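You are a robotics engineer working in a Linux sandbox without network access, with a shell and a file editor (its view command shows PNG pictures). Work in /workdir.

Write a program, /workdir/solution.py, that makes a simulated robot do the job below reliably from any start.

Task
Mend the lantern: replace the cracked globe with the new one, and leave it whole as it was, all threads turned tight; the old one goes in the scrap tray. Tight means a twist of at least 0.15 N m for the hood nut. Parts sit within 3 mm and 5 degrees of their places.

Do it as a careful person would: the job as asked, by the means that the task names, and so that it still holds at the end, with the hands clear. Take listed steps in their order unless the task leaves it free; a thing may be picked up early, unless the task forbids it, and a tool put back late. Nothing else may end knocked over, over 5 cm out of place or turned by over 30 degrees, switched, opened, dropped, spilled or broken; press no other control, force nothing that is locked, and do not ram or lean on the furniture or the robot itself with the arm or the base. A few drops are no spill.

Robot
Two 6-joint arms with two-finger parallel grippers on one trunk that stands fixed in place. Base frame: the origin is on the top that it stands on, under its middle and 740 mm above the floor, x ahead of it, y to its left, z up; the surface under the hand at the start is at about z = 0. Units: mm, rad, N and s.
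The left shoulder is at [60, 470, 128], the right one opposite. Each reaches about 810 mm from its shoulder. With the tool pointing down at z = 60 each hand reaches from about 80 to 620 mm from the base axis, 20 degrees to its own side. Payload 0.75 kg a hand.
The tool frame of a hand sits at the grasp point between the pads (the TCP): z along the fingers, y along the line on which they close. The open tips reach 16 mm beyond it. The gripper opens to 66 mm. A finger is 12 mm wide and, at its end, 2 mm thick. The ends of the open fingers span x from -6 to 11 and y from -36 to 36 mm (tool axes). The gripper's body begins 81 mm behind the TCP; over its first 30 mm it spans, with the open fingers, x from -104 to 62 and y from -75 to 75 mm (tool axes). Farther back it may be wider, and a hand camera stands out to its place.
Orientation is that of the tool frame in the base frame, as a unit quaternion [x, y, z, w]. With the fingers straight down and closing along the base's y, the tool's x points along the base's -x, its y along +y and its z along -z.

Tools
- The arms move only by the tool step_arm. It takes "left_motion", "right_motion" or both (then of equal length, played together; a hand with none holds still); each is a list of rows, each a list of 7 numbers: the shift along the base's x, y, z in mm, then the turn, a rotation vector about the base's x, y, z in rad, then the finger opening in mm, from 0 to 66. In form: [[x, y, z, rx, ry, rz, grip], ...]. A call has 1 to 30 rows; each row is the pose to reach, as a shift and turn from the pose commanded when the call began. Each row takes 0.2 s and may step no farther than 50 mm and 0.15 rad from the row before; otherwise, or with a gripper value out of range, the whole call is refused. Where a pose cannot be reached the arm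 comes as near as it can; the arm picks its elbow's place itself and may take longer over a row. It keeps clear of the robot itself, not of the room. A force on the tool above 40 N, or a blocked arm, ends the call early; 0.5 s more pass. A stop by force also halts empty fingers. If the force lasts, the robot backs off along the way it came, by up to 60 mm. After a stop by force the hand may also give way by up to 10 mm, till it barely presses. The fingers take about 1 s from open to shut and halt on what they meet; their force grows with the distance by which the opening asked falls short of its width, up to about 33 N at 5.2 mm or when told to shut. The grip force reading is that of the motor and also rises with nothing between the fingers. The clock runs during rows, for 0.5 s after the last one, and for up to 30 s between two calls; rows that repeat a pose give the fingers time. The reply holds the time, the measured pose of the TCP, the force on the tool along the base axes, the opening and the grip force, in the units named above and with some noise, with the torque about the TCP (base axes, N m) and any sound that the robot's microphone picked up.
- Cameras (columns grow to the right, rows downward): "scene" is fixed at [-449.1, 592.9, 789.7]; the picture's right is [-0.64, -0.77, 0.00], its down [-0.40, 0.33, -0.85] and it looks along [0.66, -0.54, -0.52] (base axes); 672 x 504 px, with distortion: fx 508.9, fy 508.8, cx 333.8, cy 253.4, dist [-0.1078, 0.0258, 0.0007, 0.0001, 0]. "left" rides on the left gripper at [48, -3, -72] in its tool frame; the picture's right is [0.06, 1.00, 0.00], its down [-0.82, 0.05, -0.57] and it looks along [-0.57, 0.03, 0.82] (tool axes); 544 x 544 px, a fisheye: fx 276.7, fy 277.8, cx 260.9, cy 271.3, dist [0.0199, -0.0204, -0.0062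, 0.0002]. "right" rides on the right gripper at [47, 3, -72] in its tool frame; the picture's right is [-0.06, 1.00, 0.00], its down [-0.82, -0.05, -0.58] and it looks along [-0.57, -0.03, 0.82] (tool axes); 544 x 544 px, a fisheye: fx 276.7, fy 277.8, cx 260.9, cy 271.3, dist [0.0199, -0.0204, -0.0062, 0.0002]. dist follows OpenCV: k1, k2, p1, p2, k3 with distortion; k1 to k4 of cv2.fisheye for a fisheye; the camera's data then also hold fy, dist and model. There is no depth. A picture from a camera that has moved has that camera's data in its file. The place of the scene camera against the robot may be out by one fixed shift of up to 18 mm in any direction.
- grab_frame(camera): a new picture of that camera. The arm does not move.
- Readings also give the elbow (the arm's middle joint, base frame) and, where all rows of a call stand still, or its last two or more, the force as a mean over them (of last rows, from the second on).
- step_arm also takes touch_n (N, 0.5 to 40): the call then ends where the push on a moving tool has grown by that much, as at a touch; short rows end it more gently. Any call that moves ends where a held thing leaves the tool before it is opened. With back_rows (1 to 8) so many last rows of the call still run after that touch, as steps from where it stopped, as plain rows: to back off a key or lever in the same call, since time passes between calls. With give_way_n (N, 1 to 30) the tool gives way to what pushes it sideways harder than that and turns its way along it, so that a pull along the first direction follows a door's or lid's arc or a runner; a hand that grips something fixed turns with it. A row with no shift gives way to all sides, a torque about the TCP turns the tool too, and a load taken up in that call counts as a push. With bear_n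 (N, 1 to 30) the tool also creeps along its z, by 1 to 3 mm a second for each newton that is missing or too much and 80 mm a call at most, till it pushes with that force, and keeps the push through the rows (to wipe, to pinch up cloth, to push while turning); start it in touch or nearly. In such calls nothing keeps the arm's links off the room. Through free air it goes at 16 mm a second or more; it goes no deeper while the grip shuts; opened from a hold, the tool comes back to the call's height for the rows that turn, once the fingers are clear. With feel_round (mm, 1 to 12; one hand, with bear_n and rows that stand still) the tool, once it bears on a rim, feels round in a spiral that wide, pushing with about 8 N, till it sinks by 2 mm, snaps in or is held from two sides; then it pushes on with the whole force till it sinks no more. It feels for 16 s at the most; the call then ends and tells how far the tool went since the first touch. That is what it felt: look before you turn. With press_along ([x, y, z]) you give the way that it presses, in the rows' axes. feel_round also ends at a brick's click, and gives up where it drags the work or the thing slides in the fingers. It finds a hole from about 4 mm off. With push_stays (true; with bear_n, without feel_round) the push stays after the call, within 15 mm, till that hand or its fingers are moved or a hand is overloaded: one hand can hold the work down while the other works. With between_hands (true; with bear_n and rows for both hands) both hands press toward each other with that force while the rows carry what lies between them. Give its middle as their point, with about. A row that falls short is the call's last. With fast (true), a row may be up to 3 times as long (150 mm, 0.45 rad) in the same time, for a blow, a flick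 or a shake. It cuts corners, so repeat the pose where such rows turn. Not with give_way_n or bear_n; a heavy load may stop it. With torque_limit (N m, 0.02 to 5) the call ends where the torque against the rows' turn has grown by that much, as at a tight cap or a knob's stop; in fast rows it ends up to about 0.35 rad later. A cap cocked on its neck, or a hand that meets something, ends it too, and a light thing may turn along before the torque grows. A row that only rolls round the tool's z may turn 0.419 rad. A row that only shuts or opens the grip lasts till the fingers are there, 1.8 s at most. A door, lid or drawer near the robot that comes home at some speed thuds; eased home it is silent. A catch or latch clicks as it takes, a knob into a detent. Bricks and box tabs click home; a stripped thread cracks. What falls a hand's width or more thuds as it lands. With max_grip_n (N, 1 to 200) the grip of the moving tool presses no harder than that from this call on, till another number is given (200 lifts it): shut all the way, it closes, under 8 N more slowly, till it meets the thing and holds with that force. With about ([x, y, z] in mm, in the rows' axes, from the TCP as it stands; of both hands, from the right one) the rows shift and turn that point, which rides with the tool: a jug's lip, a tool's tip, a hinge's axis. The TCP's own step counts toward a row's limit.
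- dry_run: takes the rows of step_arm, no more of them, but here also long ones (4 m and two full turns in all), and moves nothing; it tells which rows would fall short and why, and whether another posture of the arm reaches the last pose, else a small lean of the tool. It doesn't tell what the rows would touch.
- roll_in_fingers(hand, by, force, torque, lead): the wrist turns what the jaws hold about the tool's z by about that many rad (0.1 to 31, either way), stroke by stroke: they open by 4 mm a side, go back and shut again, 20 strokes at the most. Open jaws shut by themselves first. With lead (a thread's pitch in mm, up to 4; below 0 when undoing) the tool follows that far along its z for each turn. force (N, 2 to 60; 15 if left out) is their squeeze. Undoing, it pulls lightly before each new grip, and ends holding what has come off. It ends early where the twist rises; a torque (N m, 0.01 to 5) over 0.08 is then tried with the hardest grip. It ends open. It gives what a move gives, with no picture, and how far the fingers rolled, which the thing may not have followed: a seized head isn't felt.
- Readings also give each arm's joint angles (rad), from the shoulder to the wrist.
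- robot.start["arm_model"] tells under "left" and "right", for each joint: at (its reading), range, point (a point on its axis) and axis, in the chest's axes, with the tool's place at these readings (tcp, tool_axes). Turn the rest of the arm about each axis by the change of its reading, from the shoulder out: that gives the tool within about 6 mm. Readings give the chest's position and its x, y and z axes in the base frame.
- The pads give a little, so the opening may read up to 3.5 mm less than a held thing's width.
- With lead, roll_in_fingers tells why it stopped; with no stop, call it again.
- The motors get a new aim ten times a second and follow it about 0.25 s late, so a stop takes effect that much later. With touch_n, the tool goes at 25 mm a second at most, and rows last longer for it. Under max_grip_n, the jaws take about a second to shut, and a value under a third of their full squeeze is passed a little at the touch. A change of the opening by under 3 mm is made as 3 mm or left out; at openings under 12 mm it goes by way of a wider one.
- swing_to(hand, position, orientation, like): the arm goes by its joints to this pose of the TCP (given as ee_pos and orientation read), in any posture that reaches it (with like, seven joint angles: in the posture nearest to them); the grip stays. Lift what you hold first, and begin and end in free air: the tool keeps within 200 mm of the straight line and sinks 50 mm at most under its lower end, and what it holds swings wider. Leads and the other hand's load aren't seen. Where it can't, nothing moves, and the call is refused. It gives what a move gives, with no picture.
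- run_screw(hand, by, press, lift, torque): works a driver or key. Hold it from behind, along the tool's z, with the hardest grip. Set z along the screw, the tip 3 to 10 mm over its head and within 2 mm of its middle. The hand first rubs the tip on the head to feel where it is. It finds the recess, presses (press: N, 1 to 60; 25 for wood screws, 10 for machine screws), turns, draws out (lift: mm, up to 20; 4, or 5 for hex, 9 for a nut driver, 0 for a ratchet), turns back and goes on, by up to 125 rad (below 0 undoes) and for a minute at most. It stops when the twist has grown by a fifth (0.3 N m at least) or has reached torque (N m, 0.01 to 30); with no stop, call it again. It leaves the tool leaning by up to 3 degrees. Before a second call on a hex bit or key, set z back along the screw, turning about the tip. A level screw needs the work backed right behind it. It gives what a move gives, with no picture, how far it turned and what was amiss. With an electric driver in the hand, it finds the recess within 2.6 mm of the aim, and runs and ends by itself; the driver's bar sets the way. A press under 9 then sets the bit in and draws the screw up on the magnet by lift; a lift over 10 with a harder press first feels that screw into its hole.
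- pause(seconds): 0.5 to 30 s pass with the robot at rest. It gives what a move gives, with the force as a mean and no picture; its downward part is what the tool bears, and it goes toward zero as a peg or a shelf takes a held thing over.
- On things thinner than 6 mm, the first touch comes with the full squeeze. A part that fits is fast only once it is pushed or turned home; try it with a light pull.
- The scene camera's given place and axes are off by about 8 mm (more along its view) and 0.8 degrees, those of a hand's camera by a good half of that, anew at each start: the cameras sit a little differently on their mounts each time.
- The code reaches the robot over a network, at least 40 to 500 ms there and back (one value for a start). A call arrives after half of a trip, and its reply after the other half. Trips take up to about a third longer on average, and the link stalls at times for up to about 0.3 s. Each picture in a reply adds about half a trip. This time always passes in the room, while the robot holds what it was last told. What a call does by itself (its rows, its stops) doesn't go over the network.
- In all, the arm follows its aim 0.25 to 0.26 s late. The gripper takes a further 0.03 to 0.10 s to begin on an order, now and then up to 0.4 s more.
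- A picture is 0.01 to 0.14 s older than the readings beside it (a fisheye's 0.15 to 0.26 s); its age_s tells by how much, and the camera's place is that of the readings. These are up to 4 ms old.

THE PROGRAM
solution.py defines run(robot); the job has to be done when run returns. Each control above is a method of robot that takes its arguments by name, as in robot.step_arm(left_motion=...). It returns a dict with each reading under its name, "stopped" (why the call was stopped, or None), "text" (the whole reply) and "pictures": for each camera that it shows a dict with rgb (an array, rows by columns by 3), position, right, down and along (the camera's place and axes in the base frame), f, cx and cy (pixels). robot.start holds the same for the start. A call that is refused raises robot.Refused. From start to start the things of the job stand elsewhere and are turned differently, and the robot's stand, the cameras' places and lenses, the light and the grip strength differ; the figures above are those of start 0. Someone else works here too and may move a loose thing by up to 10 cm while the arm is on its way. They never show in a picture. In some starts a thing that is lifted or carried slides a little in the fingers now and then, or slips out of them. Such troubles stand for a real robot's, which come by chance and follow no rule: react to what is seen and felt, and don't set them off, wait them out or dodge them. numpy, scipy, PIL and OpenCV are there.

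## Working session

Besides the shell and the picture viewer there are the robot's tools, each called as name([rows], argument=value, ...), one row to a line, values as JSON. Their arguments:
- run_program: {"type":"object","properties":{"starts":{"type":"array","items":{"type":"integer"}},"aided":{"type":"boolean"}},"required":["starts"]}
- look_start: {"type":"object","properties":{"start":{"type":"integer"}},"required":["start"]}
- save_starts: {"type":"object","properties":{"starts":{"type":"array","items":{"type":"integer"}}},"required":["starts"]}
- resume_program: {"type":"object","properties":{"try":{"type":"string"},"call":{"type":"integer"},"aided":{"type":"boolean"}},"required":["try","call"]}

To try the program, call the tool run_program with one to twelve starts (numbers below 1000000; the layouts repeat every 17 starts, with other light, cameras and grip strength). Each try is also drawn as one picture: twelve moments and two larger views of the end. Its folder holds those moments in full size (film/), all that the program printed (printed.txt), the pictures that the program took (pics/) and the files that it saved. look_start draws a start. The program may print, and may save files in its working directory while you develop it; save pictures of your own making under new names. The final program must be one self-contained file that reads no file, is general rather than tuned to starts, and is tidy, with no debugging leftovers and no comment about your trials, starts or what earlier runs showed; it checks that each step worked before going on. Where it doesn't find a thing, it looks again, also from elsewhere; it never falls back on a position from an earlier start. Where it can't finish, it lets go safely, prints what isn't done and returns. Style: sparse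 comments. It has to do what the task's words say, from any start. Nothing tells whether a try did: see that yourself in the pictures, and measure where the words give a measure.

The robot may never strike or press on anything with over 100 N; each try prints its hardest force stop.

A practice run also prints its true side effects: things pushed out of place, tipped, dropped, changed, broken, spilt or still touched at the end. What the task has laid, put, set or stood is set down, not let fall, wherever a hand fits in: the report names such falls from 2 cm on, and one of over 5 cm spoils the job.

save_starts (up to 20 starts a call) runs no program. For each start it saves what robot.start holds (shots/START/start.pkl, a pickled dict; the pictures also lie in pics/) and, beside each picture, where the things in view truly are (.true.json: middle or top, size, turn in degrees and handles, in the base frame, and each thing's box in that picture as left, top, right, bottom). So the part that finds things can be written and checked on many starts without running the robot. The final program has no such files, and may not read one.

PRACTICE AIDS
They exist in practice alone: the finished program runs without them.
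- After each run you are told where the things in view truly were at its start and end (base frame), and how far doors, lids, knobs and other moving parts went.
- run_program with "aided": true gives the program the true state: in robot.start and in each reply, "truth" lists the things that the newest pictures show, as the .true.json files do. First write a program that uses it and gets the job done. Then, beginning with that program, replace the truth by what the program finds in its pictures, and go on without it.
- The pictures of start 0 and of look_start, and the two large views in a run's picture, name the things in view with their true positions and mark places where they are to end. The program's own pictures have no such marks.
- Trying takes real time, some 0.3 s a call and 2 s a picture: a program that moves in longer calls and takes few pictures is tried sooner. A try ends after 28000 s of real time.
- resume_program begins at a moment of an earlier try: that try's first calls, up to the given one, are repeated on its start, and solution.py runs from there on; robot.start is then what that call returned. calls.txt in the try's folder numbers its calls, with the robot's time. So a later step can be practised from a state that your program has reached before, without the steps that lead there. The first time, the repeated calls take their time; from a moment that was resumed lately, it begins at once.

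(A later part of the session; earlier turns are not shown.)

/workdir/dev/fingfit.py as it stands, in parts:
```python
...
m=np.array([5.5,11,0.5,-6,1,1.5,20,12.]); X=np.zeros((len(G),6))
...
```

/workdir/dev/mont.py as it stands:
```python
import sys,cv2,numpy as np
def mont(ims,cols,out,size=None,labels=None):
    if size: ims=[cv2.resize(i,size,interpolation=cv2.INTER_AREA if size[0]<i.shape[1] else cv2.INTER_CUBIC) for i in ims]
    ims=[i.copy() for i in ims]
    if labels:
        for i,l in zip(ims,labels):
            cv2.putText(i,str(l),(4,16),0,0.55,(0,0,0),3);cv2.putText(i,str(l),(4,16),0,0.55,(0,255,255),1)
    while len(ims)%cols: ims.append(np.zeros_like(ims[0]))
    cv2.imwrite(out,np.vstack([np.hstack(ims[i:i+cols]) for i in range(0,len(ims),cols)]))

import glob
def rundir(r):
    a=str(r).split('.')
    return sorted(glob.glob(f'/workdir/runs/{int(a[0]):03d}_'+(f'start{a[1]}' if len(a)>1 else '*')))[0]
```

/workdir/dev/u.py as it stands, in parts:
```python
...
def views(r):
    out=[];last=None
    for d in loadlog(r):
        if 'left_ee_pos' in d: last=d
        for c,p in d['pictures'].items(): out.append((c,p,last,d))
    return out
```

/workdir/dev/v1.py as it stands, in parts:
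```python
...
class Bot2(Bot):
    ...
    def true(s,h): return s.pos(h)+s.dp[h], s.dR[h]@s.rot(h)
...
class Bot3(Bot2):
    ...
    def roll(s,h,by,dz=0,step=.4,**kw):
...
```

View /workdir/view/a.png

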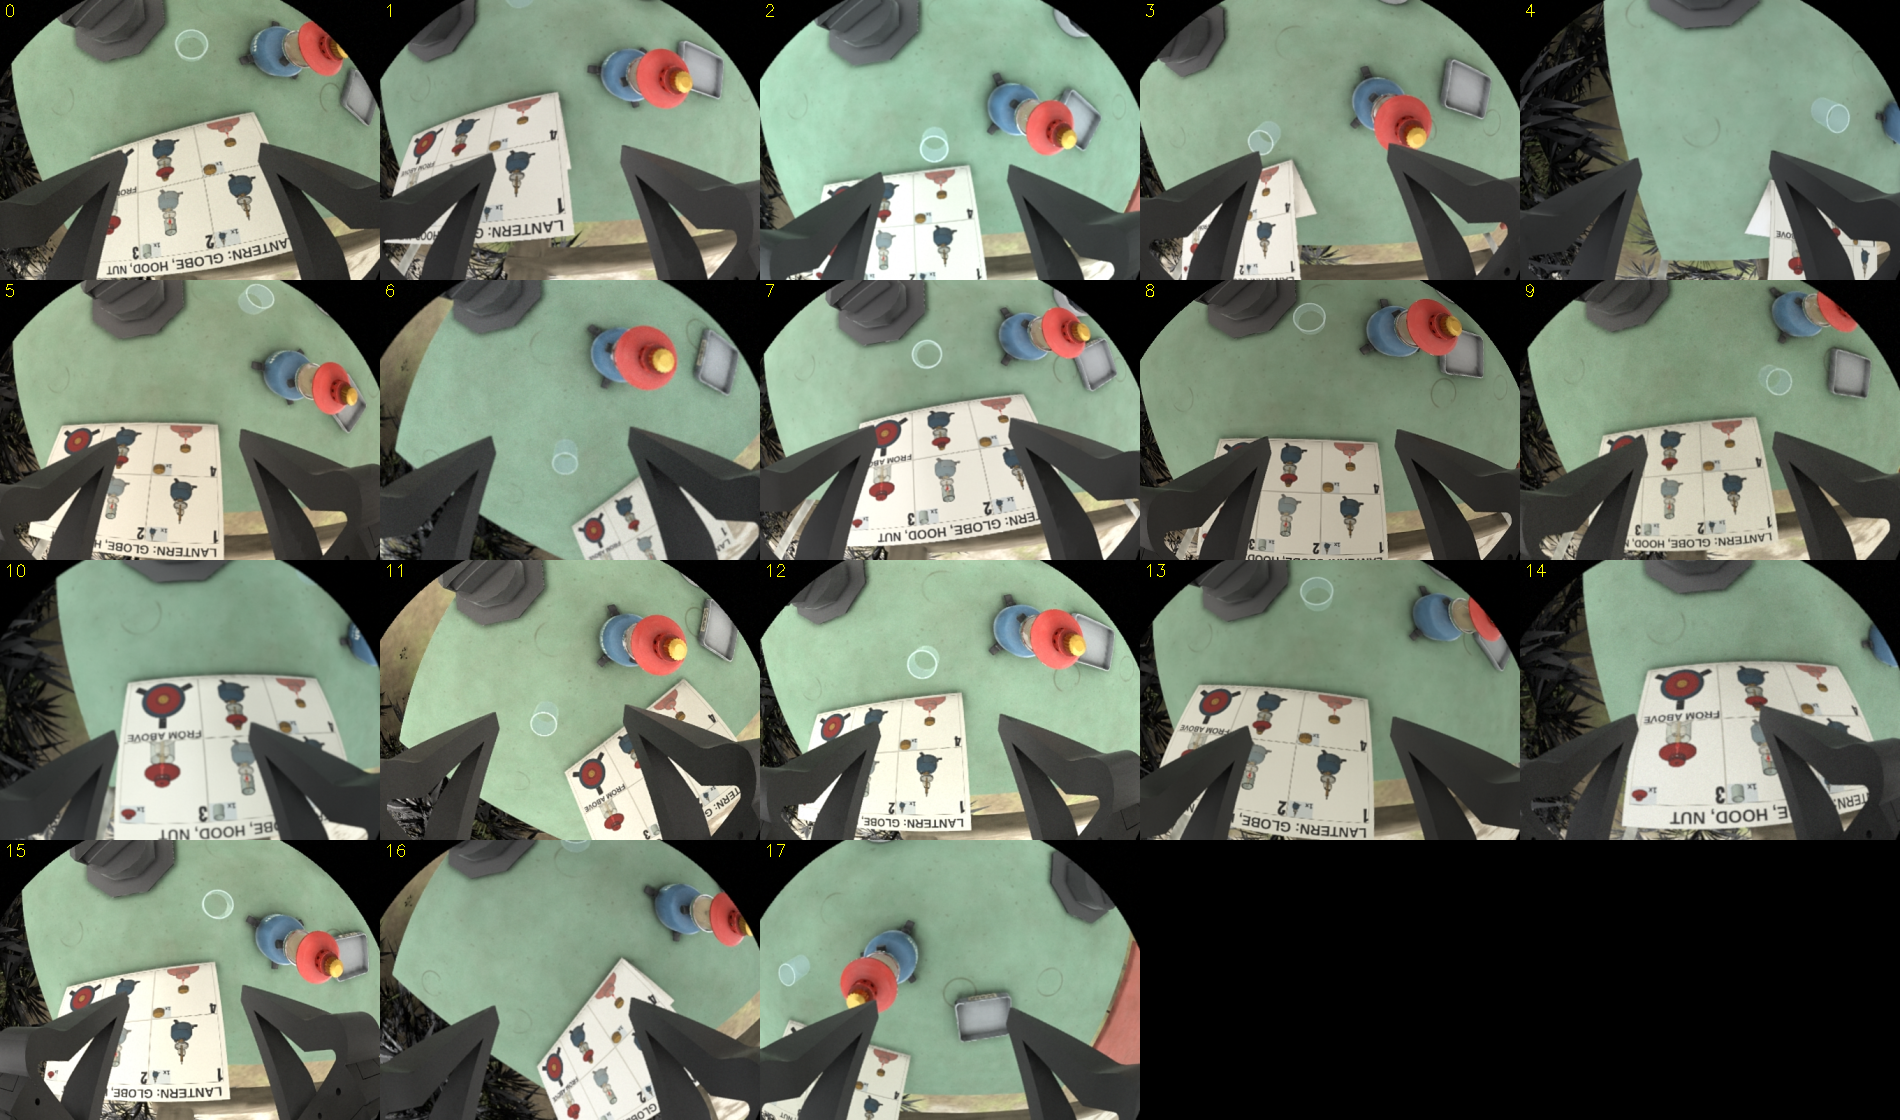

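```bash
mkdir -p /workdir/src; cd /workdir; cat > src/a_see.py <<'E'
"""Mends the lantern: nut and hood off, cracked globe into the scrap tray, new globe in, hood and nut on.

All parts are round, so each is placed by fitting its outline in the hand cameras' pictures. The arms are
soft: contact is told from how far a hand trails its command. Units are mm, rad and N.
"""
from collections import namedtuple

import cv2
import numpy as np
from scipy import ndimage
from scipy.spatial.transform import Rotation

UP = np.array([0.0, 0.0, 1.0])
FLAT = np.array([1.0, 1.0, 0.0])
DEG = np.pi / 180
norm = np.linalg.norm


def unit(v):
    return v / (norm(v, axis=-1, keepdims=True) + 1e-12)


def turn(vector):
    return Rotation.from_rotvec(vector).as_matrix()


def turn_vector(matrix):
    return Rotation.from_matrix(matrix).as_rotvec()


def turn_onto(a, b):
    """Shortest turn that takes direction a to direction b."""
    axis = np.cross(a, b)
    return unit(axis) * np.arctan2(norm(axis), a @ b)


def apart(a, b):
    return norm((a - b)[..., :2], axis=-1)


def ramp(x, low, high):
    return np.clip((x - low) / (high - low), 0, 1)


# ---------------------------------------------------------------- colours and shapes

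TABLE_COLOUR = np.array([128.0, 162.0, 130.0], np.float32)


def red(c):
    r, g, b = np.moveaxis(c, -1, 0)
    return ramp((r - np.maximum(g, b)) / (r + 15), 0.2, 0.4) * ramp((g - b) / (r - b + 15).clip(15), 0.42, 0.25)


def not_red(c):
    return 1 - red(c)


def brass(c):
    r, g, b = np.moveaxis(c, -1, 0)
    hue = (g - b) / (r - b).clip(15)
    return ramp((r - b) / (r + 15), 0.3, 0.45) * ramp(hue, 0.35, 0.5) * ramp(hue, 1.1, 0.95)


def blue(c):
    r, g, b = np.moveaxis(c, -1, 0)
    return ramp((b - r) / (b + 15), 0.15, 0.3) * ramp((b - g) / (b + 15), 0.04, 0.13)


def green(c):
    r, g, b = np.moveaxis(c, -1, 0)
    return ramp((g - r) / (g + 5), 0.08, 0.14) * ramp((g - b) / (g + 5), 0.07, 0.13) * ramp(g, 60, 85) \
        * ramp((g - b) / (g + 5), 0.42, 0.32)


def grey(c):
    return ramp(np.ptp(c, axis=-1) / (c.max(-1) + 5), 0.16, 0.1) * ramp(c.max(-1), 70, 100)


def dark(c):
    return ramp(c.max(-1), 125, 90) * ramp(np.ptp(c, axis=-1), 30, 18)


# A convex piece of a round part as (radius, height) points. Its outline is sought as an edge of its colour,
# as a bright line (RIM) or not at all (None).
Piece = namedtuple("Piece", "profile colour")
RIM = "rim"


def piece(colour, *profile):
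    return Piece(np.array(profile, float), colour)


def raised(pieces, height):
    return [Piece(p.profile + [0, height], p.colour) for p in pieces]


GLOBE_SEAT, HOOD_SEAT, NUT_SEAT, THREAD_TOP, ROD_TOP = 124.0, 190.0, 222.0, 228.0, 236.0
CANISTER = [piece(blue, (46, 4), (52, 8), (53.4, 14.5), (53.7, 46), (53, 60), (42.75, 79), (24, 90))]
CUP = [piece(None, (14, 110), (35, 120), (35, 132))]
CUP_RIM = [piece(RIM, (33, 132.3))]
TUBE = [piece(brass, (6, 192), (6, 218))]
ROD_TIP = [piece(not_red, (3, 224), (3, 234.5), (2, 236))]
HOOD = [piece(red, (42.15, 0.1), (42.1, 1.5), (30, 9), (17.5, 14.8)), piece(red, (17.8, 15), (17.3, 31), (16.4, 32.2))]
NUT = [piece(brass, (11.2, 2.8), (12.4, 15), (11.3, 17.3), (4, 19.2))]
GLOBE = [piece(RIM, (28, 70)), piece(RIM, (28, 0.5))]
GLASS = [piece(None, (29, 0), (29, 70))]
BARE_LANTERN = CANISTER + CUP + CUP_RIM + TUBE
HOODED_LANTERN = CANISTER + CUP + raised(GLASS, GLOBE_SEAT) + raised(HOOD, HOOD_SEAT)

# Where a round part is: the middle of its underside, and its axis.
Place = namedtuple("Place", "foot axis")
Fit = namedtuple("Fit", "foot axis shares count")


def frame_of(place):
    return turn(turn_onto(UP, place.axis))


def outline(profile, eye):
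    """Points on a piece's outline as seen from eye, with their outward normals."""
    angle = np.linspace(0, 2 * np.pi, 96, endpoint=False)
    points = np.vstack([np.column_stack([r * np.cos(angle), r * np.sin(angle), np.full(96, z)]) for r, z in profile])
    middle = points.mean(0)
    seen = (points - eye) @ turn(turn_onto(UP, unit(middle - eye)))
    flat = seen[:, :2] / seen[:, 2:].clip(5)
    order = cv2.convexHull((flat * 1000).astype(np.float32), returnPoints=False).ravel()
    order = np.append(order, order[0])
    run = np.r_[0, np.cumsum(norm(np.diff(flat[order], axis=0), axis=1))]

    def along(at):
        return np.column_stack([np.interp(at % run[-1], run, points[order, k]) for k in range(3)])

    at = np.linspace(0, run[-1], int(np.clip(run[-1] / 0.012, 24, 160)), endpoint=False)
    spots = along(at)
    normals = unit(np.cross(along(at + 0.002) - along(at - 0.002), spots - eye))
    return spots, normals * np.sign(((spots - middle) * normals).sum(1))[:, None]


def blocked(spots, eye, profile, both_ways=False):
    """Which spots lie behind a piece (or, both ways, in front of it too)."""
    steps = np.arange(-90 if both_ways else 3, 230, 2.0)
    ray = spots[:, None] + unit(eye - spots)[:, None] * steps[:, None]
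    radius, height = np.hypot(ray[..., 0], ray[..., 1]), ray[..., 2]
    inside = (height > profile[0, 1] - 1) & (height < profile[-1, 1] + 1)
    return (inside & (radius < np.interp(height, profile[:, 1], profile[:, 0]) + 1.5)).any(1)


# ---------------------------------------------------------------- pictures

def strips(image, pixels, normals, reach):
    """Colours along each normal, every half pixel."""
    offsets = np.arange(-reach - 5, reach + 5.01, 0.5)
    total = 0
    for side in (-1, 0, 1):
        at = (pixels + side * normals[:, ::-1] * [1, -1])[:, None] + normals[:, None] * offsets[:, None]
        total = total + cv2.remap(image, at.astype(np.float32), None, cv2.INTER_LINEAR)
    return offsets, total / 3


def peaks(signal, near, offsets):
    """Offset and height of each row's peak close to the given index."""
    rows = np.arange(len(signal))
    at = near + signal[rows[:, None], near[:, None] + np.arange(-3, 4)].argmax(1) - 3
    before, top, after = (signal[rows, at + k] for k in (-1, 0, 1))
    fine = 0.25 * (before - after) / np.minimum(before - 2 * top + after, -1e-6)
    return offsets[at] + fine.clip(-0.5, 0.5), np.where((top >= before) & (top >= after), top, 0)


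def find_edges(image, pixels, normals, reach, colour):
    offsets, colours = strips(image, pixels, normals, reach)
    rows = np.arange(len(pixels))
    if colour is RIM:
        light = colours.min(2)
        smooth = ndimage.gaussian_filter1d(light, 2, axis=1)
        score = smooth[:, 10:-10] - np.maximum(smooth[:, 3:-17], smooth[:, 17:-3])
        best = score.argmax(1)
        shift, height = peaks(-ndimage.gaussian_filter1d(light, 3, axis=1, order=2), best + 10, offsets)
        found = (score[rows, best] > 5) & (height > 0)
    else:
        match = ndimage.uniform_filter1d(colour(colours), 5, axis=1)
        step = match[:, 5:-15] - match[:, 15:-5]
        slope = ndimage.gaussian_filter1d(colours, 1.6, axis=1, order=1)
        best = (step * np.sqrt(norm(slope, axis=2)[:, 10:-10])).argmax(1)
        change = unit(colours[rows, best + 15] - colours[rows, best + 5])
        shift, height = peaks((slope * change[:, None]).sum(2), best + 10, offsets)
        found = (step[rows, best] > 0.45) & (height > 2)
    return pixels + normals * shift[:, None], found


def robust_step(residual, x, spread, scale, first=False):
    """One Gauss-Newton step that discounts outliers, with x held to zero within spread."""
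    r = residual(x)
    slopes = np.column_stack([(residual(x + 0.01 * e) - r) / 0.01 for e in np.eye(len(x))])
    weights = 1 / (1 + (r / ((6 if first else 2) * scale)) ** 2) / scale ** 2
    prior = np.diag(1 / np.square(spread))
    return x - np.linalg.solve(slopes.T @ (slopes * weights[:, None]) + prior, slopes.T @ (weights * r) + prior @ x)


class Fisheye:
    def __init__(self, picture):
        self.focal = np.array([picture["f"], picture.get("fy", picture["f"])])
        self.middle = np.array([picture["cx"], picture["cy"]])
        self.poly = np.r_[np.array(picture["dist"])[3::-1], 1]

    def pixels(self, points):
        off = np.hypot(points[..., 0], points[..., 1]) + 1e-9
        angle = np.arctan2(off, points[..., 2]).clip(0, 1.4)
        return points[..., :2] * (angle * np.polyval(self.poly, angle ** 2) / off)[..., None] * self.focal + self.middle

    def rays(self, pixels):
        flat = (pixels - self.middle) / self.focal
        bent = norm(flat, axis=-1) + 1e-9
        angle = bent
        for _ in range(10):
            angle = np.minimum(bent / np.polyval(self.poly, angle ** 2), 1.4)
        return np.concatenate([flat * (np.sin(angle) / bent)[..., None], np.cos(angle)[..., None]], -1)


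def finger_corners(gap, side):
    """Corners of a finger's outline in the tool frame: outer edge, tip, inner edge."""
    corners = np.array([(15.16, 14.87, -16.04), (8.93, 2.56, 13.96), (8.93, 0.06, 13.96), (-0.81, 0.06, 13.96),
                        (-22.49, 6.11, -46.04)])
    return (corners + [0, gap / 2, 0]) * [1, side, 1]


def finger_edges(gap):
    points, directions = [], []
    for side in (-1, 1):
        corners = finger_corners(gap, side)
        for start, parts in ((0, np.linspace(0, 0.9, 14)), (2, np.linspace(0.2, 0.8, 6)), (3, np.linspace(0.06, 1, 20))):
            edge = corners[start + 1] - corners[start]
            points.append(corners[start] + edge * parts[:, None])
            directions.append(np.tile(-side * unit(edge), (len(parts), 1)))
    return np.vstack(points), np.vstack(directions)


def fit_mount(lens, given, views):
    """The camera's axes and place in the tool frame, from where it sees the fingers; and the share of edges that fit."""
    points, directions = finger_edges(views[0].gap)

    def mount(x):
        return given[0] @ turn(x[3:] * DEG), given[1] + x[:3]

    def project(x, at):
        axes, eye = mount(x)
        return lens.pixels((at - eye) @ axes)

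    def with_normals(x):
        pixels = project(x, points)
        return pixels, unit(project(x, points + 0.1 * directions) - pixels)[:, ::-1] * [1, -1]

    shade = cv2.GaussianBlur(np.mean([np.minimum(v.image.max(2), 130) for v in views], 0), (0, 0), 2)

    def contrast(x):
        pixels, normals = with_normals(x)
        sides = [ndimage.map_coordinates(shade, (pixels + k * normals).T[::-1], order=1) for k in (3, -3)]
        return (sides[0] - sides[1])[points[:, 2] > -2].mean()

    across = np.arange(-12, 12.1, 1.5)
    x = max((np.array([a, b, c, 0, 0, 0]) for a in across for b in across for c in range(-20, 21, 5)), key=contrast)
    for reach in (10, 6, 4, 2, 2):
        pixels, normals = with_normals(x)
        edges, found = map(np.array, zip(*(find_edges(v.image, pixels, normals, reach, dark) for v in views)))

        def residual(x):
            return ((project(x, points) - edges) * normals).sum(-1)[found]

        for _ in range(4):
            x = robust_step(residual, x, [6, 6, 8, 0.3, 0.3, 0.3], max(0.15, reach / 10) * len(views) ** 0.25)
    return mount(x), (abs(residual(x)) < 0.6).sum() / found.size


class View:
    """A hand camera's picture, with the table's colour as the white balance."""

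    def __init__(self, arm, picture):
        self.arm, self.lens, self.gap = arm, arm.lens, arm.gap
        self.reading = arm.reading
        image = picture["rgb"].astype(np.float32)
        r, g, b = image[::4, ::4].reshape(-1, 3).T
        table = (g > 1.08 * r) & (g > 1.03 * b) & (g < 1.5 * b) & (g > 70)
        if table.mean() > 0.04:
            arm.gains = TABLE_COLOUR / np.median([r[table], g[table], b[table]], axis=1)
        self.image = image * arm.gains
        self.solids = []
        self.update()

    def update(self):
        self.tcp, self.tool = self.arm.corrected(*self.reading)
        axes, eye = self.arm.mount
        self.axes, self.eye = self.tool @ axes, self.tcp + self.tool @ eye
        self.clear = np.zeros(self.image.shape[:2], np.uint8)
        cv2.circle(self.clear, tuple(self.lens.middle.astype(int).tolist()), 288, 1, -1)
        for side in (-1, 1):
            corners = finger_corners(self.gap, side)
            corners = np.vstack([corners, corners[-1] + [(0, 0, -50), (30, 70 * side, -50)],
                                 corners[0] + [(5, 70 * side, -25), (8, 12 * side, -5)], corners[0]])
            edge = np.vstack([np.linspace(a, b, 8) for a, b in zip(corners, corners[1:])])
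            cv2.fillPoly(self.clear, [self.lens.pixels((edge - eye) @ axes).round().astype(np.int32)], 0)
        self.clear = cv2.erode(self.clear, np.ones((7, 7), np.uint8), borderValue=0)

    def pixels(self, points):
        return self.lens.pixels((points - self.eye) @ self.axes)

    def shows(self, pixels):
        return ndimage.map_coordinates(self.clear, np.moveaxis(pixels, -1, 0)[::-1], order=0) > 0

    def visible_outline(self, one, pieces, place):
        frame = frame_of(place)
        eye = (self.eye - place.foot) @ frame
        spots, normals = outline(one.profile, eye)
        keep = np.ones(len(spots), bool)
        for other in pieces:
            if other is not one and other.colour is not RIM and not (one.colour is RIM and other.colour is None):
                keep &= ~blocked(spots, eye, other.profile, other.colour is one.colour)
        if one.colour is blue:
            keep &= spots[:, 2] > 11
        spots, normals = spots @ frame.T + place.foot, normals @ frame.T
        for solid, where in self.solids:
            frame = frame_of(where)
            for other in solid:
                keep &= ~blocked((spots - where.foot) @ frame, (self.eye - where.foot) @ frame, other.profile)
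        keep &= self.shows(self.pixels(spots))
        return spots[keep], normals[keep]

    def fit(self, pieces, guess, spread, reaches=(16, 8, 4, 2)):
        """Fits a part's outline. spread is how far it may lie from the guess: sideways, in height, in degrees of tilt."""
        start = frame_of(guess)

        def place(x):
            return Place(guess.foot + start @ x[:3], start @ unit(np.r_[x[3:] * DEG, 1]))

        def misses(x):
            foot, axis = place(x)
            result = []
            for profile, planes, ranges, _ in sightings:
                along = planes @ axis
                reach_out = (np.sqrt(1 - along ** 2)[:, None] * profile[:, 0] + along[:, None] * profile[:, 1]).max(1)
                result.append((reach_out + planes @ (foot - self.eye)) / ranges * self.lens.focal[0])
            return result

        x = np.zeros(5)
        for reach in reaches:
            sightings = []
            for one in pieces:
                if one.colour is None:
                    continue
                spots, normals = self.visible_outline(one, pieces, place(x))
                sought, planes = len(spots), normals
                if sought:
                    pixels = self.pixels(spots)
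                    edges, found = find_edges(self.image, pixels, unit(self.pixels(spots + 0.1 * normals) - pixels),
                                              reach, one.colour)
                    found &= self.shows(edges) & (one.colour is not RIM or reach <= 6)
                    rays, spots = self.lens.rays(edges[found]) @ self.axes.T, spots[found]
                    planes = unit(normals[found] - rays * (rays * normals[found]).sum(1)[:, None])
                sightings.append((one.profile, planes, norm(spots - self.eye, axis=1), sought))
            for k in range(4):
                x = robust_step(lambda x: np.concatenate(misses(x)), x, np.array(spread)[[0, 0, 1, 2, 2]],
                                max(0.5, reach / 6), k == 0)
        good = np.array([(abs(m) < 1.2).sum() for m in misses(x)])
        return Fit(*place(x), good / np.maximum([s[3] for s in sightings], 8), good.sum())

    def plan(self, values, height, grid):
        """The picture's values laid out on a level plane, and where the plane is in view."""
        pixels = self.pixels(grid + UP * height)
        seen = self.shows(pixels)
        return cv2.remap(values.astype(np.float32), pixels.astype(np.float32), None, cv2.INTER_LINEAR) * seen, seen

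    def rims(self):
        light = cv2.GaussianBlur(self.image.min(2), (0, 0), 0.8)
        return ramp(light - cv2.morphologyEx(light, cv2.MORPH_OPEN, np.ones((9, 9), np.uint8)), 4, 16)

    def spot(self, bands, near, within, cell=3.0):
        """Likely places of a round thing, best first. Each band (values, height, from radius, to radius) should be full."""
        steps = np.arange(-within - 70, within + 70, cell)
        grid = np.stack(np.meshgrid(near[0] + steps, near[1] + steps, [0.0], indexing="ij"), -1)[:, :, 0]
        score = (apart(grid, near) < within).astype(np.float32)
        for values, height, inner, outer in bands:
            line = np.arange(-np.ceil(outer / cell), np.ceil(outer / cell) + 1) * cell
            radius = np.hypot(*np.meshgrid(line, line))
            band = ((radius >= inner) & (radius <= outer)).astype(np.float32)
            full, seen = (cv2.filter2D(m.astype(np.float32), -1, band / band.sum()) for m in self.plan(values, height, grid))
            score *= full / np.maximum(seen, 0.6)
        tops = np.argwhere((score == ndimage.maximum_filter(score, int(24 / cell))) & (score > 0.15))
        return sorted(((score[i, j], grid[i, j]) for i, j in tops), key=lambda top: -top[0])[:3]
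E
cat > src/b_arm.py <<'E'


# ---------------------------------------------------------------- arms

class Trouble(Exception):
    """A step did not work."""


class Arm:
    """One arm. A pose is the grasp point, the tool's tilt away from the shoulder (0 is down) and its roll."""

    def __init__(self, robot, side):
        self.robot, self.side = robot, side
        model = robot.start["arm_model"][side]
        joints = np.array(model["point"], float)
        self.shoulder = joints[1] + robot.start["chest position"]
        self.upper, self.fore = norm(joints[3] - joints[1]), norm(joints[5] - joints[3])
        self.hand = norm(model["tcp"] - joints[5])
        self.slack, self.rise = np.zeros(3), 0.0
        self.trim, self.twist = np.zeros(3), np.zeros(3)
        self.grip, self.held = 66.0, None
        self.take_reading(robot.start)
        self.restart()
        self.aim = (self.reading[0] + 6.5 * UP, self.reading[1])

        picture = robot.start["pictures"][side]
        self.lens, self.gains = Fisheye(picture), np.ones(3, np.float32)
        axes = Rotation.from_matrix(np.column_stack([picture[k] for k in ("right", "down", "along")])).as_matrix()
        self.mount = (self.reading[1].T @ axes, (picture["position"] - self.reading[0]) @ self.reading[1])

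    def take_reading(self, reply):
        self.reply = reply
        self.reading = (np.array(reply[self.side + "_ee_pos"], float),
                        Rotation.from_quat(reply[self.side + "_orientation"]).as_matrix())
        self.gap = reply[self.side + "_finger_gap"]

    def restart(self):
        """Takes the measured pose as the commanded one."""
        self.aim = self.reading
        point, tool = self.pose
        tilt = self.tilt_of(point, tool)
        self.goal = (point, tilt, turn_vector(self.tool_frame(point, tilt, 0).T @ tool)[2])

    def out(self, point):
        return unit((point - self.shoulder) * FLAT)

    def tilt_of(self, point, tool):
        return np.arctan2(tool[:, 2] @ self.out(point), -tool[2, 2])

    def tool_frame(self, point, tilt, roll):
        out = self.out(point)
        along, across = out * np.sin(tilt) - UP * np.cos(tilt), np.cross(UP, out)
        return np.column_stack([np.cross(across, along), across, along]) @ turn(UP * roll)

    def links(self, point, tilt):
        """Elbow and wrist."""
        wrist = point - self.hand * (self.out(point) * np.sin(tilt) - UP * np.cos(tilt))
        span = norm(wrist - self.shoulder)
        bend = np.arccos(np.clip((self.upper ** 2 + span ** 2 - self.fore ** 2) / (2 * self.upper * span), -1, 1))
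        elbow = self.shoulder + self.upper * turn(np.cross(self.out(point), UP) * bend) @ unit(wrist - self.shoulder)
        return elbow, wrist

    def reaches(self, point, tilt, spare=16):
        elbow, wrist = self.links(point, tilt)
        span = wrist - self.shoulder
        return (150 < norm(span) < self.upper + self.fore - spare and span @ self.out(point) > 70
                and unit(wrist - elbow) @ unit(point - wrist) > np.cos(2.12))

    def least_tilt(self, *points):
        for tilt in np.arange(0, 80, 2) * DEG:
            if all(self.reaches(point, tilt) for point in points):
                return tilt
        return None

    def slack_axes(self, point, tool):
        """The axes about which the hand may be turned against its readings: pitch, forearm, tool."""
        elbow, wrist = self.links(point, self.tilt_of(point, tool))
        return np.column_stack([np.cross(UP, self.out(point)), unit(wrist - elbow), tool[:, 2]])

    def levelling(self, point, tool, vector):
        """The turns about those axes that make the level part of a small turn."""
        axes = self.slack_axes(point, tool)[:2]
        return axes.T @ np.linalg.solve(axes @ axes.T + 0.01 * np.eye(2), vector[:2])

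    def corrected(self, point, tool):
        return point + UP * self.rise, turn(self.slack_axes(point, tool) @ self.slack) @ tool

    @property
    def pose(self):
        return self.corrected(*self.reading)

    def command(self, point, tilt, roll):
        tool = self.tool_frame(point, tilt, roll)
        sag = 0.06 * (norm(self.links(point, tilt)[1] - self.shoulder) - 280)
        out = self.out(point)
        trim = np.column_stack([out, np.cross(UP, out), UP]) @ self.trim
        return point + UP * (sag - self.rise) + trim, turn(self.slack_axes(point, tool) @ (self.twist - self.slack)) @ tool

    def play(self, aims, largest_turn=0.13, **options):
        """Sends the hand through these commanded poses. Returns why it was stopped, if it was."""
        steps, last = [], self.aim
        for point, tool in aims:
            shift, swing = point - last[0], turn_vector(tool @ last[1].T)
            count = int(max(norm(shift) / 45, norm(swing) / largest_turn)) + 1
            steps += [(last[0] + shift * f, turn(swing * f) @ last[1]) for f in np.arange(1, count + 1) / count]
            last = point, tool
        while steps:
            rows, before, swing = [], self.aim, np.zeros(3)
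            for point, tool in steps[:30]:
                swing = turn_vector(tool @ before[1].T)
                if rows and norm(swing) > 3.0:
                    break
                rows.append([*(point - before[0]).tolist(), *swing.tolist(), self.grip])
            self.aim, steps = steps[len(rows) - 1], steps[len(rows):]
            self.take_reading(self.robot.step_arm(**{self.side + "_motion": rows}, **options))
            if self.reply["stopped"]:
                self.restart()
                return self.reply["stopped"]
        return None
E
cat > dev/off.py <<'E'
import sys,glob,json,pickle,time; sys.path.insert(0,'/workdir/dev')
from mont import *
for f in ('a_see','b_arm'): exec(compile(open(f'/workdir/src/{f}.py').read(),f,'exec'))
np.set_printoptions(precision=2, suppress=True, linewidth=200)
class Stub:
    def __init__(s,start): s.start=start
def shot(s): return pickle.load(open(f'/workdir/shots/{s}/start.pkl','rb'))
def truths(s):
    T={}
    for c in('scene','left','right'):
        for o in json.load(open(f'/workdir/shots/{s}/pics/000_{c}.true.json'))['things']: T.setdefault(o['name'],np.array(o.get('centre',o.get('top')),float))
    return T
def loadlog(r):
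    L=pickle.load(open(rundir(r)+'/log.pkl','rb'))
    for d in L:
        for p in (d.get('pictures') or {}).values():
            if isinstance(p['rgb'],str): p['rgb']=cv2.imread(rundir(r)+'/'+p['rgb'])[:,:,::-1].copy()
    return L
def draw(v,items,k=2,mask=False):
    im=cv2.resize(v.image.clip(0,255).astype(np.uint8)[:,:,::-1],None,fx=k,fy=k,interpolation=cv2.INTER_CUBIC)
    if mask: im[cv2.resize(v.clear,None,fx=k,fy=k)==0,0]=120
    for pieces,place in items:
        for one in pieces:
            if one.colour is None: continue
            sp,_=v.visible_outline(one,pieces,place)
            for p in v.pixels(sp): cv2.circle(im,tuple((((p+.5)*k-.5)*16).astype(int).tolist()),14,(255,0,255),-1,cv2.LINE_AA,4)
    return im
E
cat > dev/t1.py <<'E'
exec(open('/workdir/dev/off.py').read())
ims=[]
for s in range(17):
    st=shot(s); T=truths(s)
    for h in('right','left'):
        t0=time.time(); a=Arm(Stub(st),h); v=View(a,st['pictures'][h]); g=a.mount; a.mount,q=fit_mount(a.lens,a.mount,[v]); v.update(); t1=time.time()
        out=f'{s} {h[0]} mount {a.mount[1]-g[1]} q {q:.2f} '
        R=red(v.image); mid=np.array([250,0,0.]); it=[]
        for sc,p in v.spot([(R,200,0,36),(1-R,195,52,66)],mid,450)[:1]:
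            f=v.fit(HOODED_LANTERN,Place(p,UP),(40,10,3),(25,15,8,4,2)); it.append((HOODED_LANTERN,f))
            out+=f'| L {sc:.2f} {(f.foot+f.axis*232-T["hood nut"]).round()} {f.axis[:2]/DEG} {f.shares} {f.count}'
        G=green(v.image); rim=v.rims()
        for sc,p in v.spot([(rim,70,26,30),(1-rim,70,34,42),(1-dark(v.image),70,0,24)],mid,450,2)[:2]:
            f=v.fit(GLOBE,Place(p,UP),(10,10,3),(5,3,2)); it.append((GLOBE,f))
            out+=f'| G {sc:.2f} {(f.foot+f.axis*35-T["new globe"]).round()} {f.shares} {f.count}'
        print(out,round(t1-t0,1),round(time.time()-t1,1))
        if h=='right' and s<6: ims.append(draw(v,it,1,True))
mont(ims,3,'view/a.png')
E
python3 dev/t1.py
```

```text
0 r mount [-5.7  -4.93  2.4 ] q 0.90 | L 0.84 [-6.  1.  6.] [-0.59 -1.71] [0.56 1.   0.  ] 50| G 0.91 [-3.  4. -6.] [1.   0.34] 49| G 0.32 [524. 252.   4.] [0.29 0.  ] 7 0.2 0.3
0 l mount [ 1.77 -0.62  0.63] q 0.93 | G 0.31 [226. 305.  -4.] [0.07 0.  ] 1| G 0.29 [ 31. 452.   9.] [0.36 0.21] 10 0.2 0.2
1 r mount [-1.26  2.61 -3.15] q 0.91 | L 0.89 [ 5. -2. -2.] [-1.23 -0.05] [0.6  0.86 0.  ] 90| G 0.39 [629. 286.   2.] [0.4  0.07] 7| G 0.35 [204. 295.   9.] [0.42 0.04] 14 0.2 0.3
1 l mount [ 1.14 -3.26  2.92] q 0.93 | G 0.31 [172. 369.  14.] [0.31 0.21] 10| G 0.26 [127. 487.   1.] [0.2  0.11] 9 0.2 0.2
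2 r mount [ 7.64 -0.44  0.51] q 0.94 | L 0.92 [13. -7. -5.] [-1.59  0.99] [0.5  0.82 0.  ] 68| G 0.86 [ 10. -19.  -6.] [1.   0.07] 37| G 0.34 [ 69. -22.  12.] [0.23 0.07] 9 0.2 0.3
2 l mount [-4.63 -1.55  8.25] q 0.91 | G 0.24 [-62. 382.   8.] [0.38 0.17] 9| G 0.24 [-121.  443.    3.] [0.23 0.  ] 3 0.2 0.2
3 r mount [-1.95 -0.44 -3.24] q 0.96 | L 0.89 [-6.  7.  6.] [ 0.05 -2.62] [0.64 0.9  0.  ] 83| G 0.84 [ -6.  10. -12.] [1. 0.] 26| G 0.40 [-21. 330.   1.] [0.3 0. ] 9 0.2 0.3
3 l mount [ 6.95 -0.56 -3.81] q 0.86 | G 0.37 [-67. 340.  -2.] [0.33 0.  ] 8| G 0.30 [-36. 294.   3.] [0.43 0.08] 8 0.2 0.2
4 r mount [ 0.11 -0.66  0.29] q 0.85 | L 0.37 [ 242. -314.   15.] [-2.51 -3.78] [0.   0.42 0.  ] 5| G 0.74 [-9. 15. 13.] [1.   0.11] 34| G 0.24 [279. -43.   2.] [0.07 0.  ] 1 0.2 0.3
4 l mount [ 3.53 -1.47  3.82] q 0.96 | L 0.92 [-5.  2.  1.] [0.64 1.86] [0.53 0.92 0.  ] 81| G 0.88 [ -5. -21. -16.] [1.   0.08] 26| G 0.45 [ 46. 211.   8.] [0.4  0.19] 13 0.2 0.3
5 r mount [ 1.14  2.84 -5.22] q 0.88 | L 0.96 [10. 10.  4.] [-2.21 -2.28] [0.42 0.94 0.  ] 59| G 0.83 [11. 22. -9.] [1.   0.11] 27| G 0.40 [143. 291.   8.] [0.25 0.12] 6 0.2 0.3
5 l mount [-1.93  1.67  5.89] q 0.89 | G 0.31 [200. 283.  15.] [0.33 0.38] 14| G 0.29 [202. 341.   8.] [0.35 0.08] 11 0.2 0.2
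6 r mount [-2.53  0.17  3.91] q 0.86 | L 0.84 [-1.  8.  5.] [-0.79 -3.08] [0.53 0.99 0.  ] 102| G 0.89 [ 4. 13. -7.] [1.   0.07] 32| G 0.31 [ 91. 146.  -0.] [0. 0.] 0 0.2 0.3
6 l mount [ 4.41 -0.81 -7.81] q 0.86 | G 0.29 [ 62. 660.   5.] [0.08 0.33] 5| G 0.27 [-70. 697.   7.] [0.1  0.14] 7 0.2 0.2
7 r mount [-6.29 -0.12  0.02] q 0.90 | L 0.92 [10.  0. -6.] [-1.34  0.84] [0.38 0.98 0.  ] 54| G 0.92 [ 9. -8. -8.] [1.   0.42] 49| G 0.56 [-68. 314.   4.] [0.53 0.12] 13 0.2 0.2
7 l mount [-1.83 -2.14 -6.18] q 0.96 | G 0.21 [ 58. 480.  -1.] [0.15 0.  ] 4 0.2 0.2
8 r mount [ 1.24 -4.78 -2.74] q 0.89 | L 0.92 [ 2. -2. -1.] [0.46 1.01] [0.49 0.94 0.  ] 66| G 0.85 [-8. -8. -6.] [1.   0.38] 49| G 0.47 [ -9. 265. -12.] [0.46 0.12] 15 0.2 0.3
8 l mount [-5.66 -2.09  4.87] q 0.95 | G 0.31 [ 61. 465.   3.] [0.31 0.12] 8| G 0.19 [112. 424.   0.] [0.17 0.12] 7 0.2 0.2
9 r mount [ 1.13 -3.88 -1.08] q 0.93 | G 0.87 [-13.   4.  -8.] [1.   0.36] 42| G 0.56 [-181.   81.    8.] [0.41 0.12] 10 0.2 0.2
9 l mount [ 4.64 -4.52 -5.64] q 0.97 | G 0.24 [-13. 292.  -1.] [0.25 0.16] 11| G 0.22 [-73. 302.   7.] [0.21 0.19] 11 0.2 0.2
10 r mount [ 2.76 -0.16  5.18] q 0.95 | G 0.37 [ 441. -122.    8.] [0.35 0.04] 8| G 0.35 [ 434. -102.    6.] [0.27 0.08] 4 0.2 0.2
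10 l mount [ 1.88  3.36 -6.46] q 0.89 | G 0.26 [144. 481.   7.] [0.22 0.03] 9| G 0.21 [191. 491.  13.] [0.24 0.03] 10 0.2 0.2
11 r mount [-2.09  0.61 -3.47] q 0.88 | L 0.89 [-3.  3.  4.] [-1.51 -2.32] [0.56 0.88 0.  ] 90| G 0.92 [ 9.  9. -4.] [1.   0.21] 38| G 0.46 [-39. 279.  11.] [0.26 0.23] 11 0.2 0.3
11 l mount [-4.44  6.13  9.  ] q 0.94 | G 0.35 [-185.  534.    3.] [0.5 0. ] 7| G 0.32 [-53. 430.   1.] [0.22 0.  ] 4 0.2 0.2
12 r mount [ 4.81  1.82 -6.48] q 0.93 | L 0.91 [-19.  -2.  12.] [ 3.61 -3.08] [0.49 0.85 0.  ] 85| G 0.80 [-14.   5. -12.] [1.   0.32] 47| G 0.37 [363. 133.   2.] [0.21 0.04] 6 0.2 0.2
12 l mount [ 6.75  0.91 -7.65] q 0.91 | G 0.24 [-35. 492.  -6.] [0.28 0.19] 13| G 0.23 [-93. 497.  -5.] [0.17 0.12] 8 0.2 0.2
13 r mount [-1.44  0.3   9.32] q 0.94 | L 0.21 [ 156. -349.   67.] [6.69 0.2 ] [0.   0.18 0.  ] 12| G 0.81 [  9.   2. -18.] [1.   0.31] 48| G 0.39 [ 36. 277.  18.] [0.43 0.07] 11 0.2 0.3
13 l mount [-1.14 -3.49 -0.02] q 0.95 | G 0.26 [ 25. 544.   9.] [0.28 0.18] 13| G 0.25 [ 90. 562.   7.] [0.34 0.  ] 11 0.2 0.2
14 r mount [-0.06  2.21 -5.42] q 0.90 | G 0.28 [ 335. -191.   14.] [0.17 0.06] 7| G 0.26 [ 296. -110.    3.] [0.17 0.03] 7 0.2 0.2
14 l mount [-3.58  0.8   2.98] q 0.90 | G 0.29 [198. 318.   5.] [0.33 0.12] 8| G 0.29 [199. 398.  10.] [0.3  0.03] 11 0.2 0.2
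15 r mount [  4.73  -0.55 -18.19] q 0.88 | L 0.94 [-6. 10. 13.] [ 0.14 -4.57] [0.54 0.84 0.  ] 66| G 0.93 [-10.  23.  -0.] [0.97 0.48] 51| G 0.35 [153. 327.   2.] [0.46 0.04] 7 0.2 0.3
15 l mount [-3.76 -1.53 -1.98] q 0.96 | G 0.27 [-22. 435.   1.] [0.29 0.12] 7| G 0.25 [ 79. 478.   3.] [0.18 0.19] 10 0.2 0.2
16 r mount [1.52 0.97 4.18] q 0.70 | L 0.82 [ 3. 16.  6.] [ 1.97 -1.6 ] [0.52 0.93 0.  ] 41| G 0.35 [471. -11.   0.] [0.   0.08] 2| G 0.34 [528.  66.   1.] [0.17 0.04] 5 0.2 0.2
16 l mount [ 1.21  4.42 -2.18] q 0.90 | G 0.33 [519. 541.  -0.] [0. 0.] 0| G 0.31 [349. 617.   5.] [0.12 0.14] 5 0.2 0.2
```

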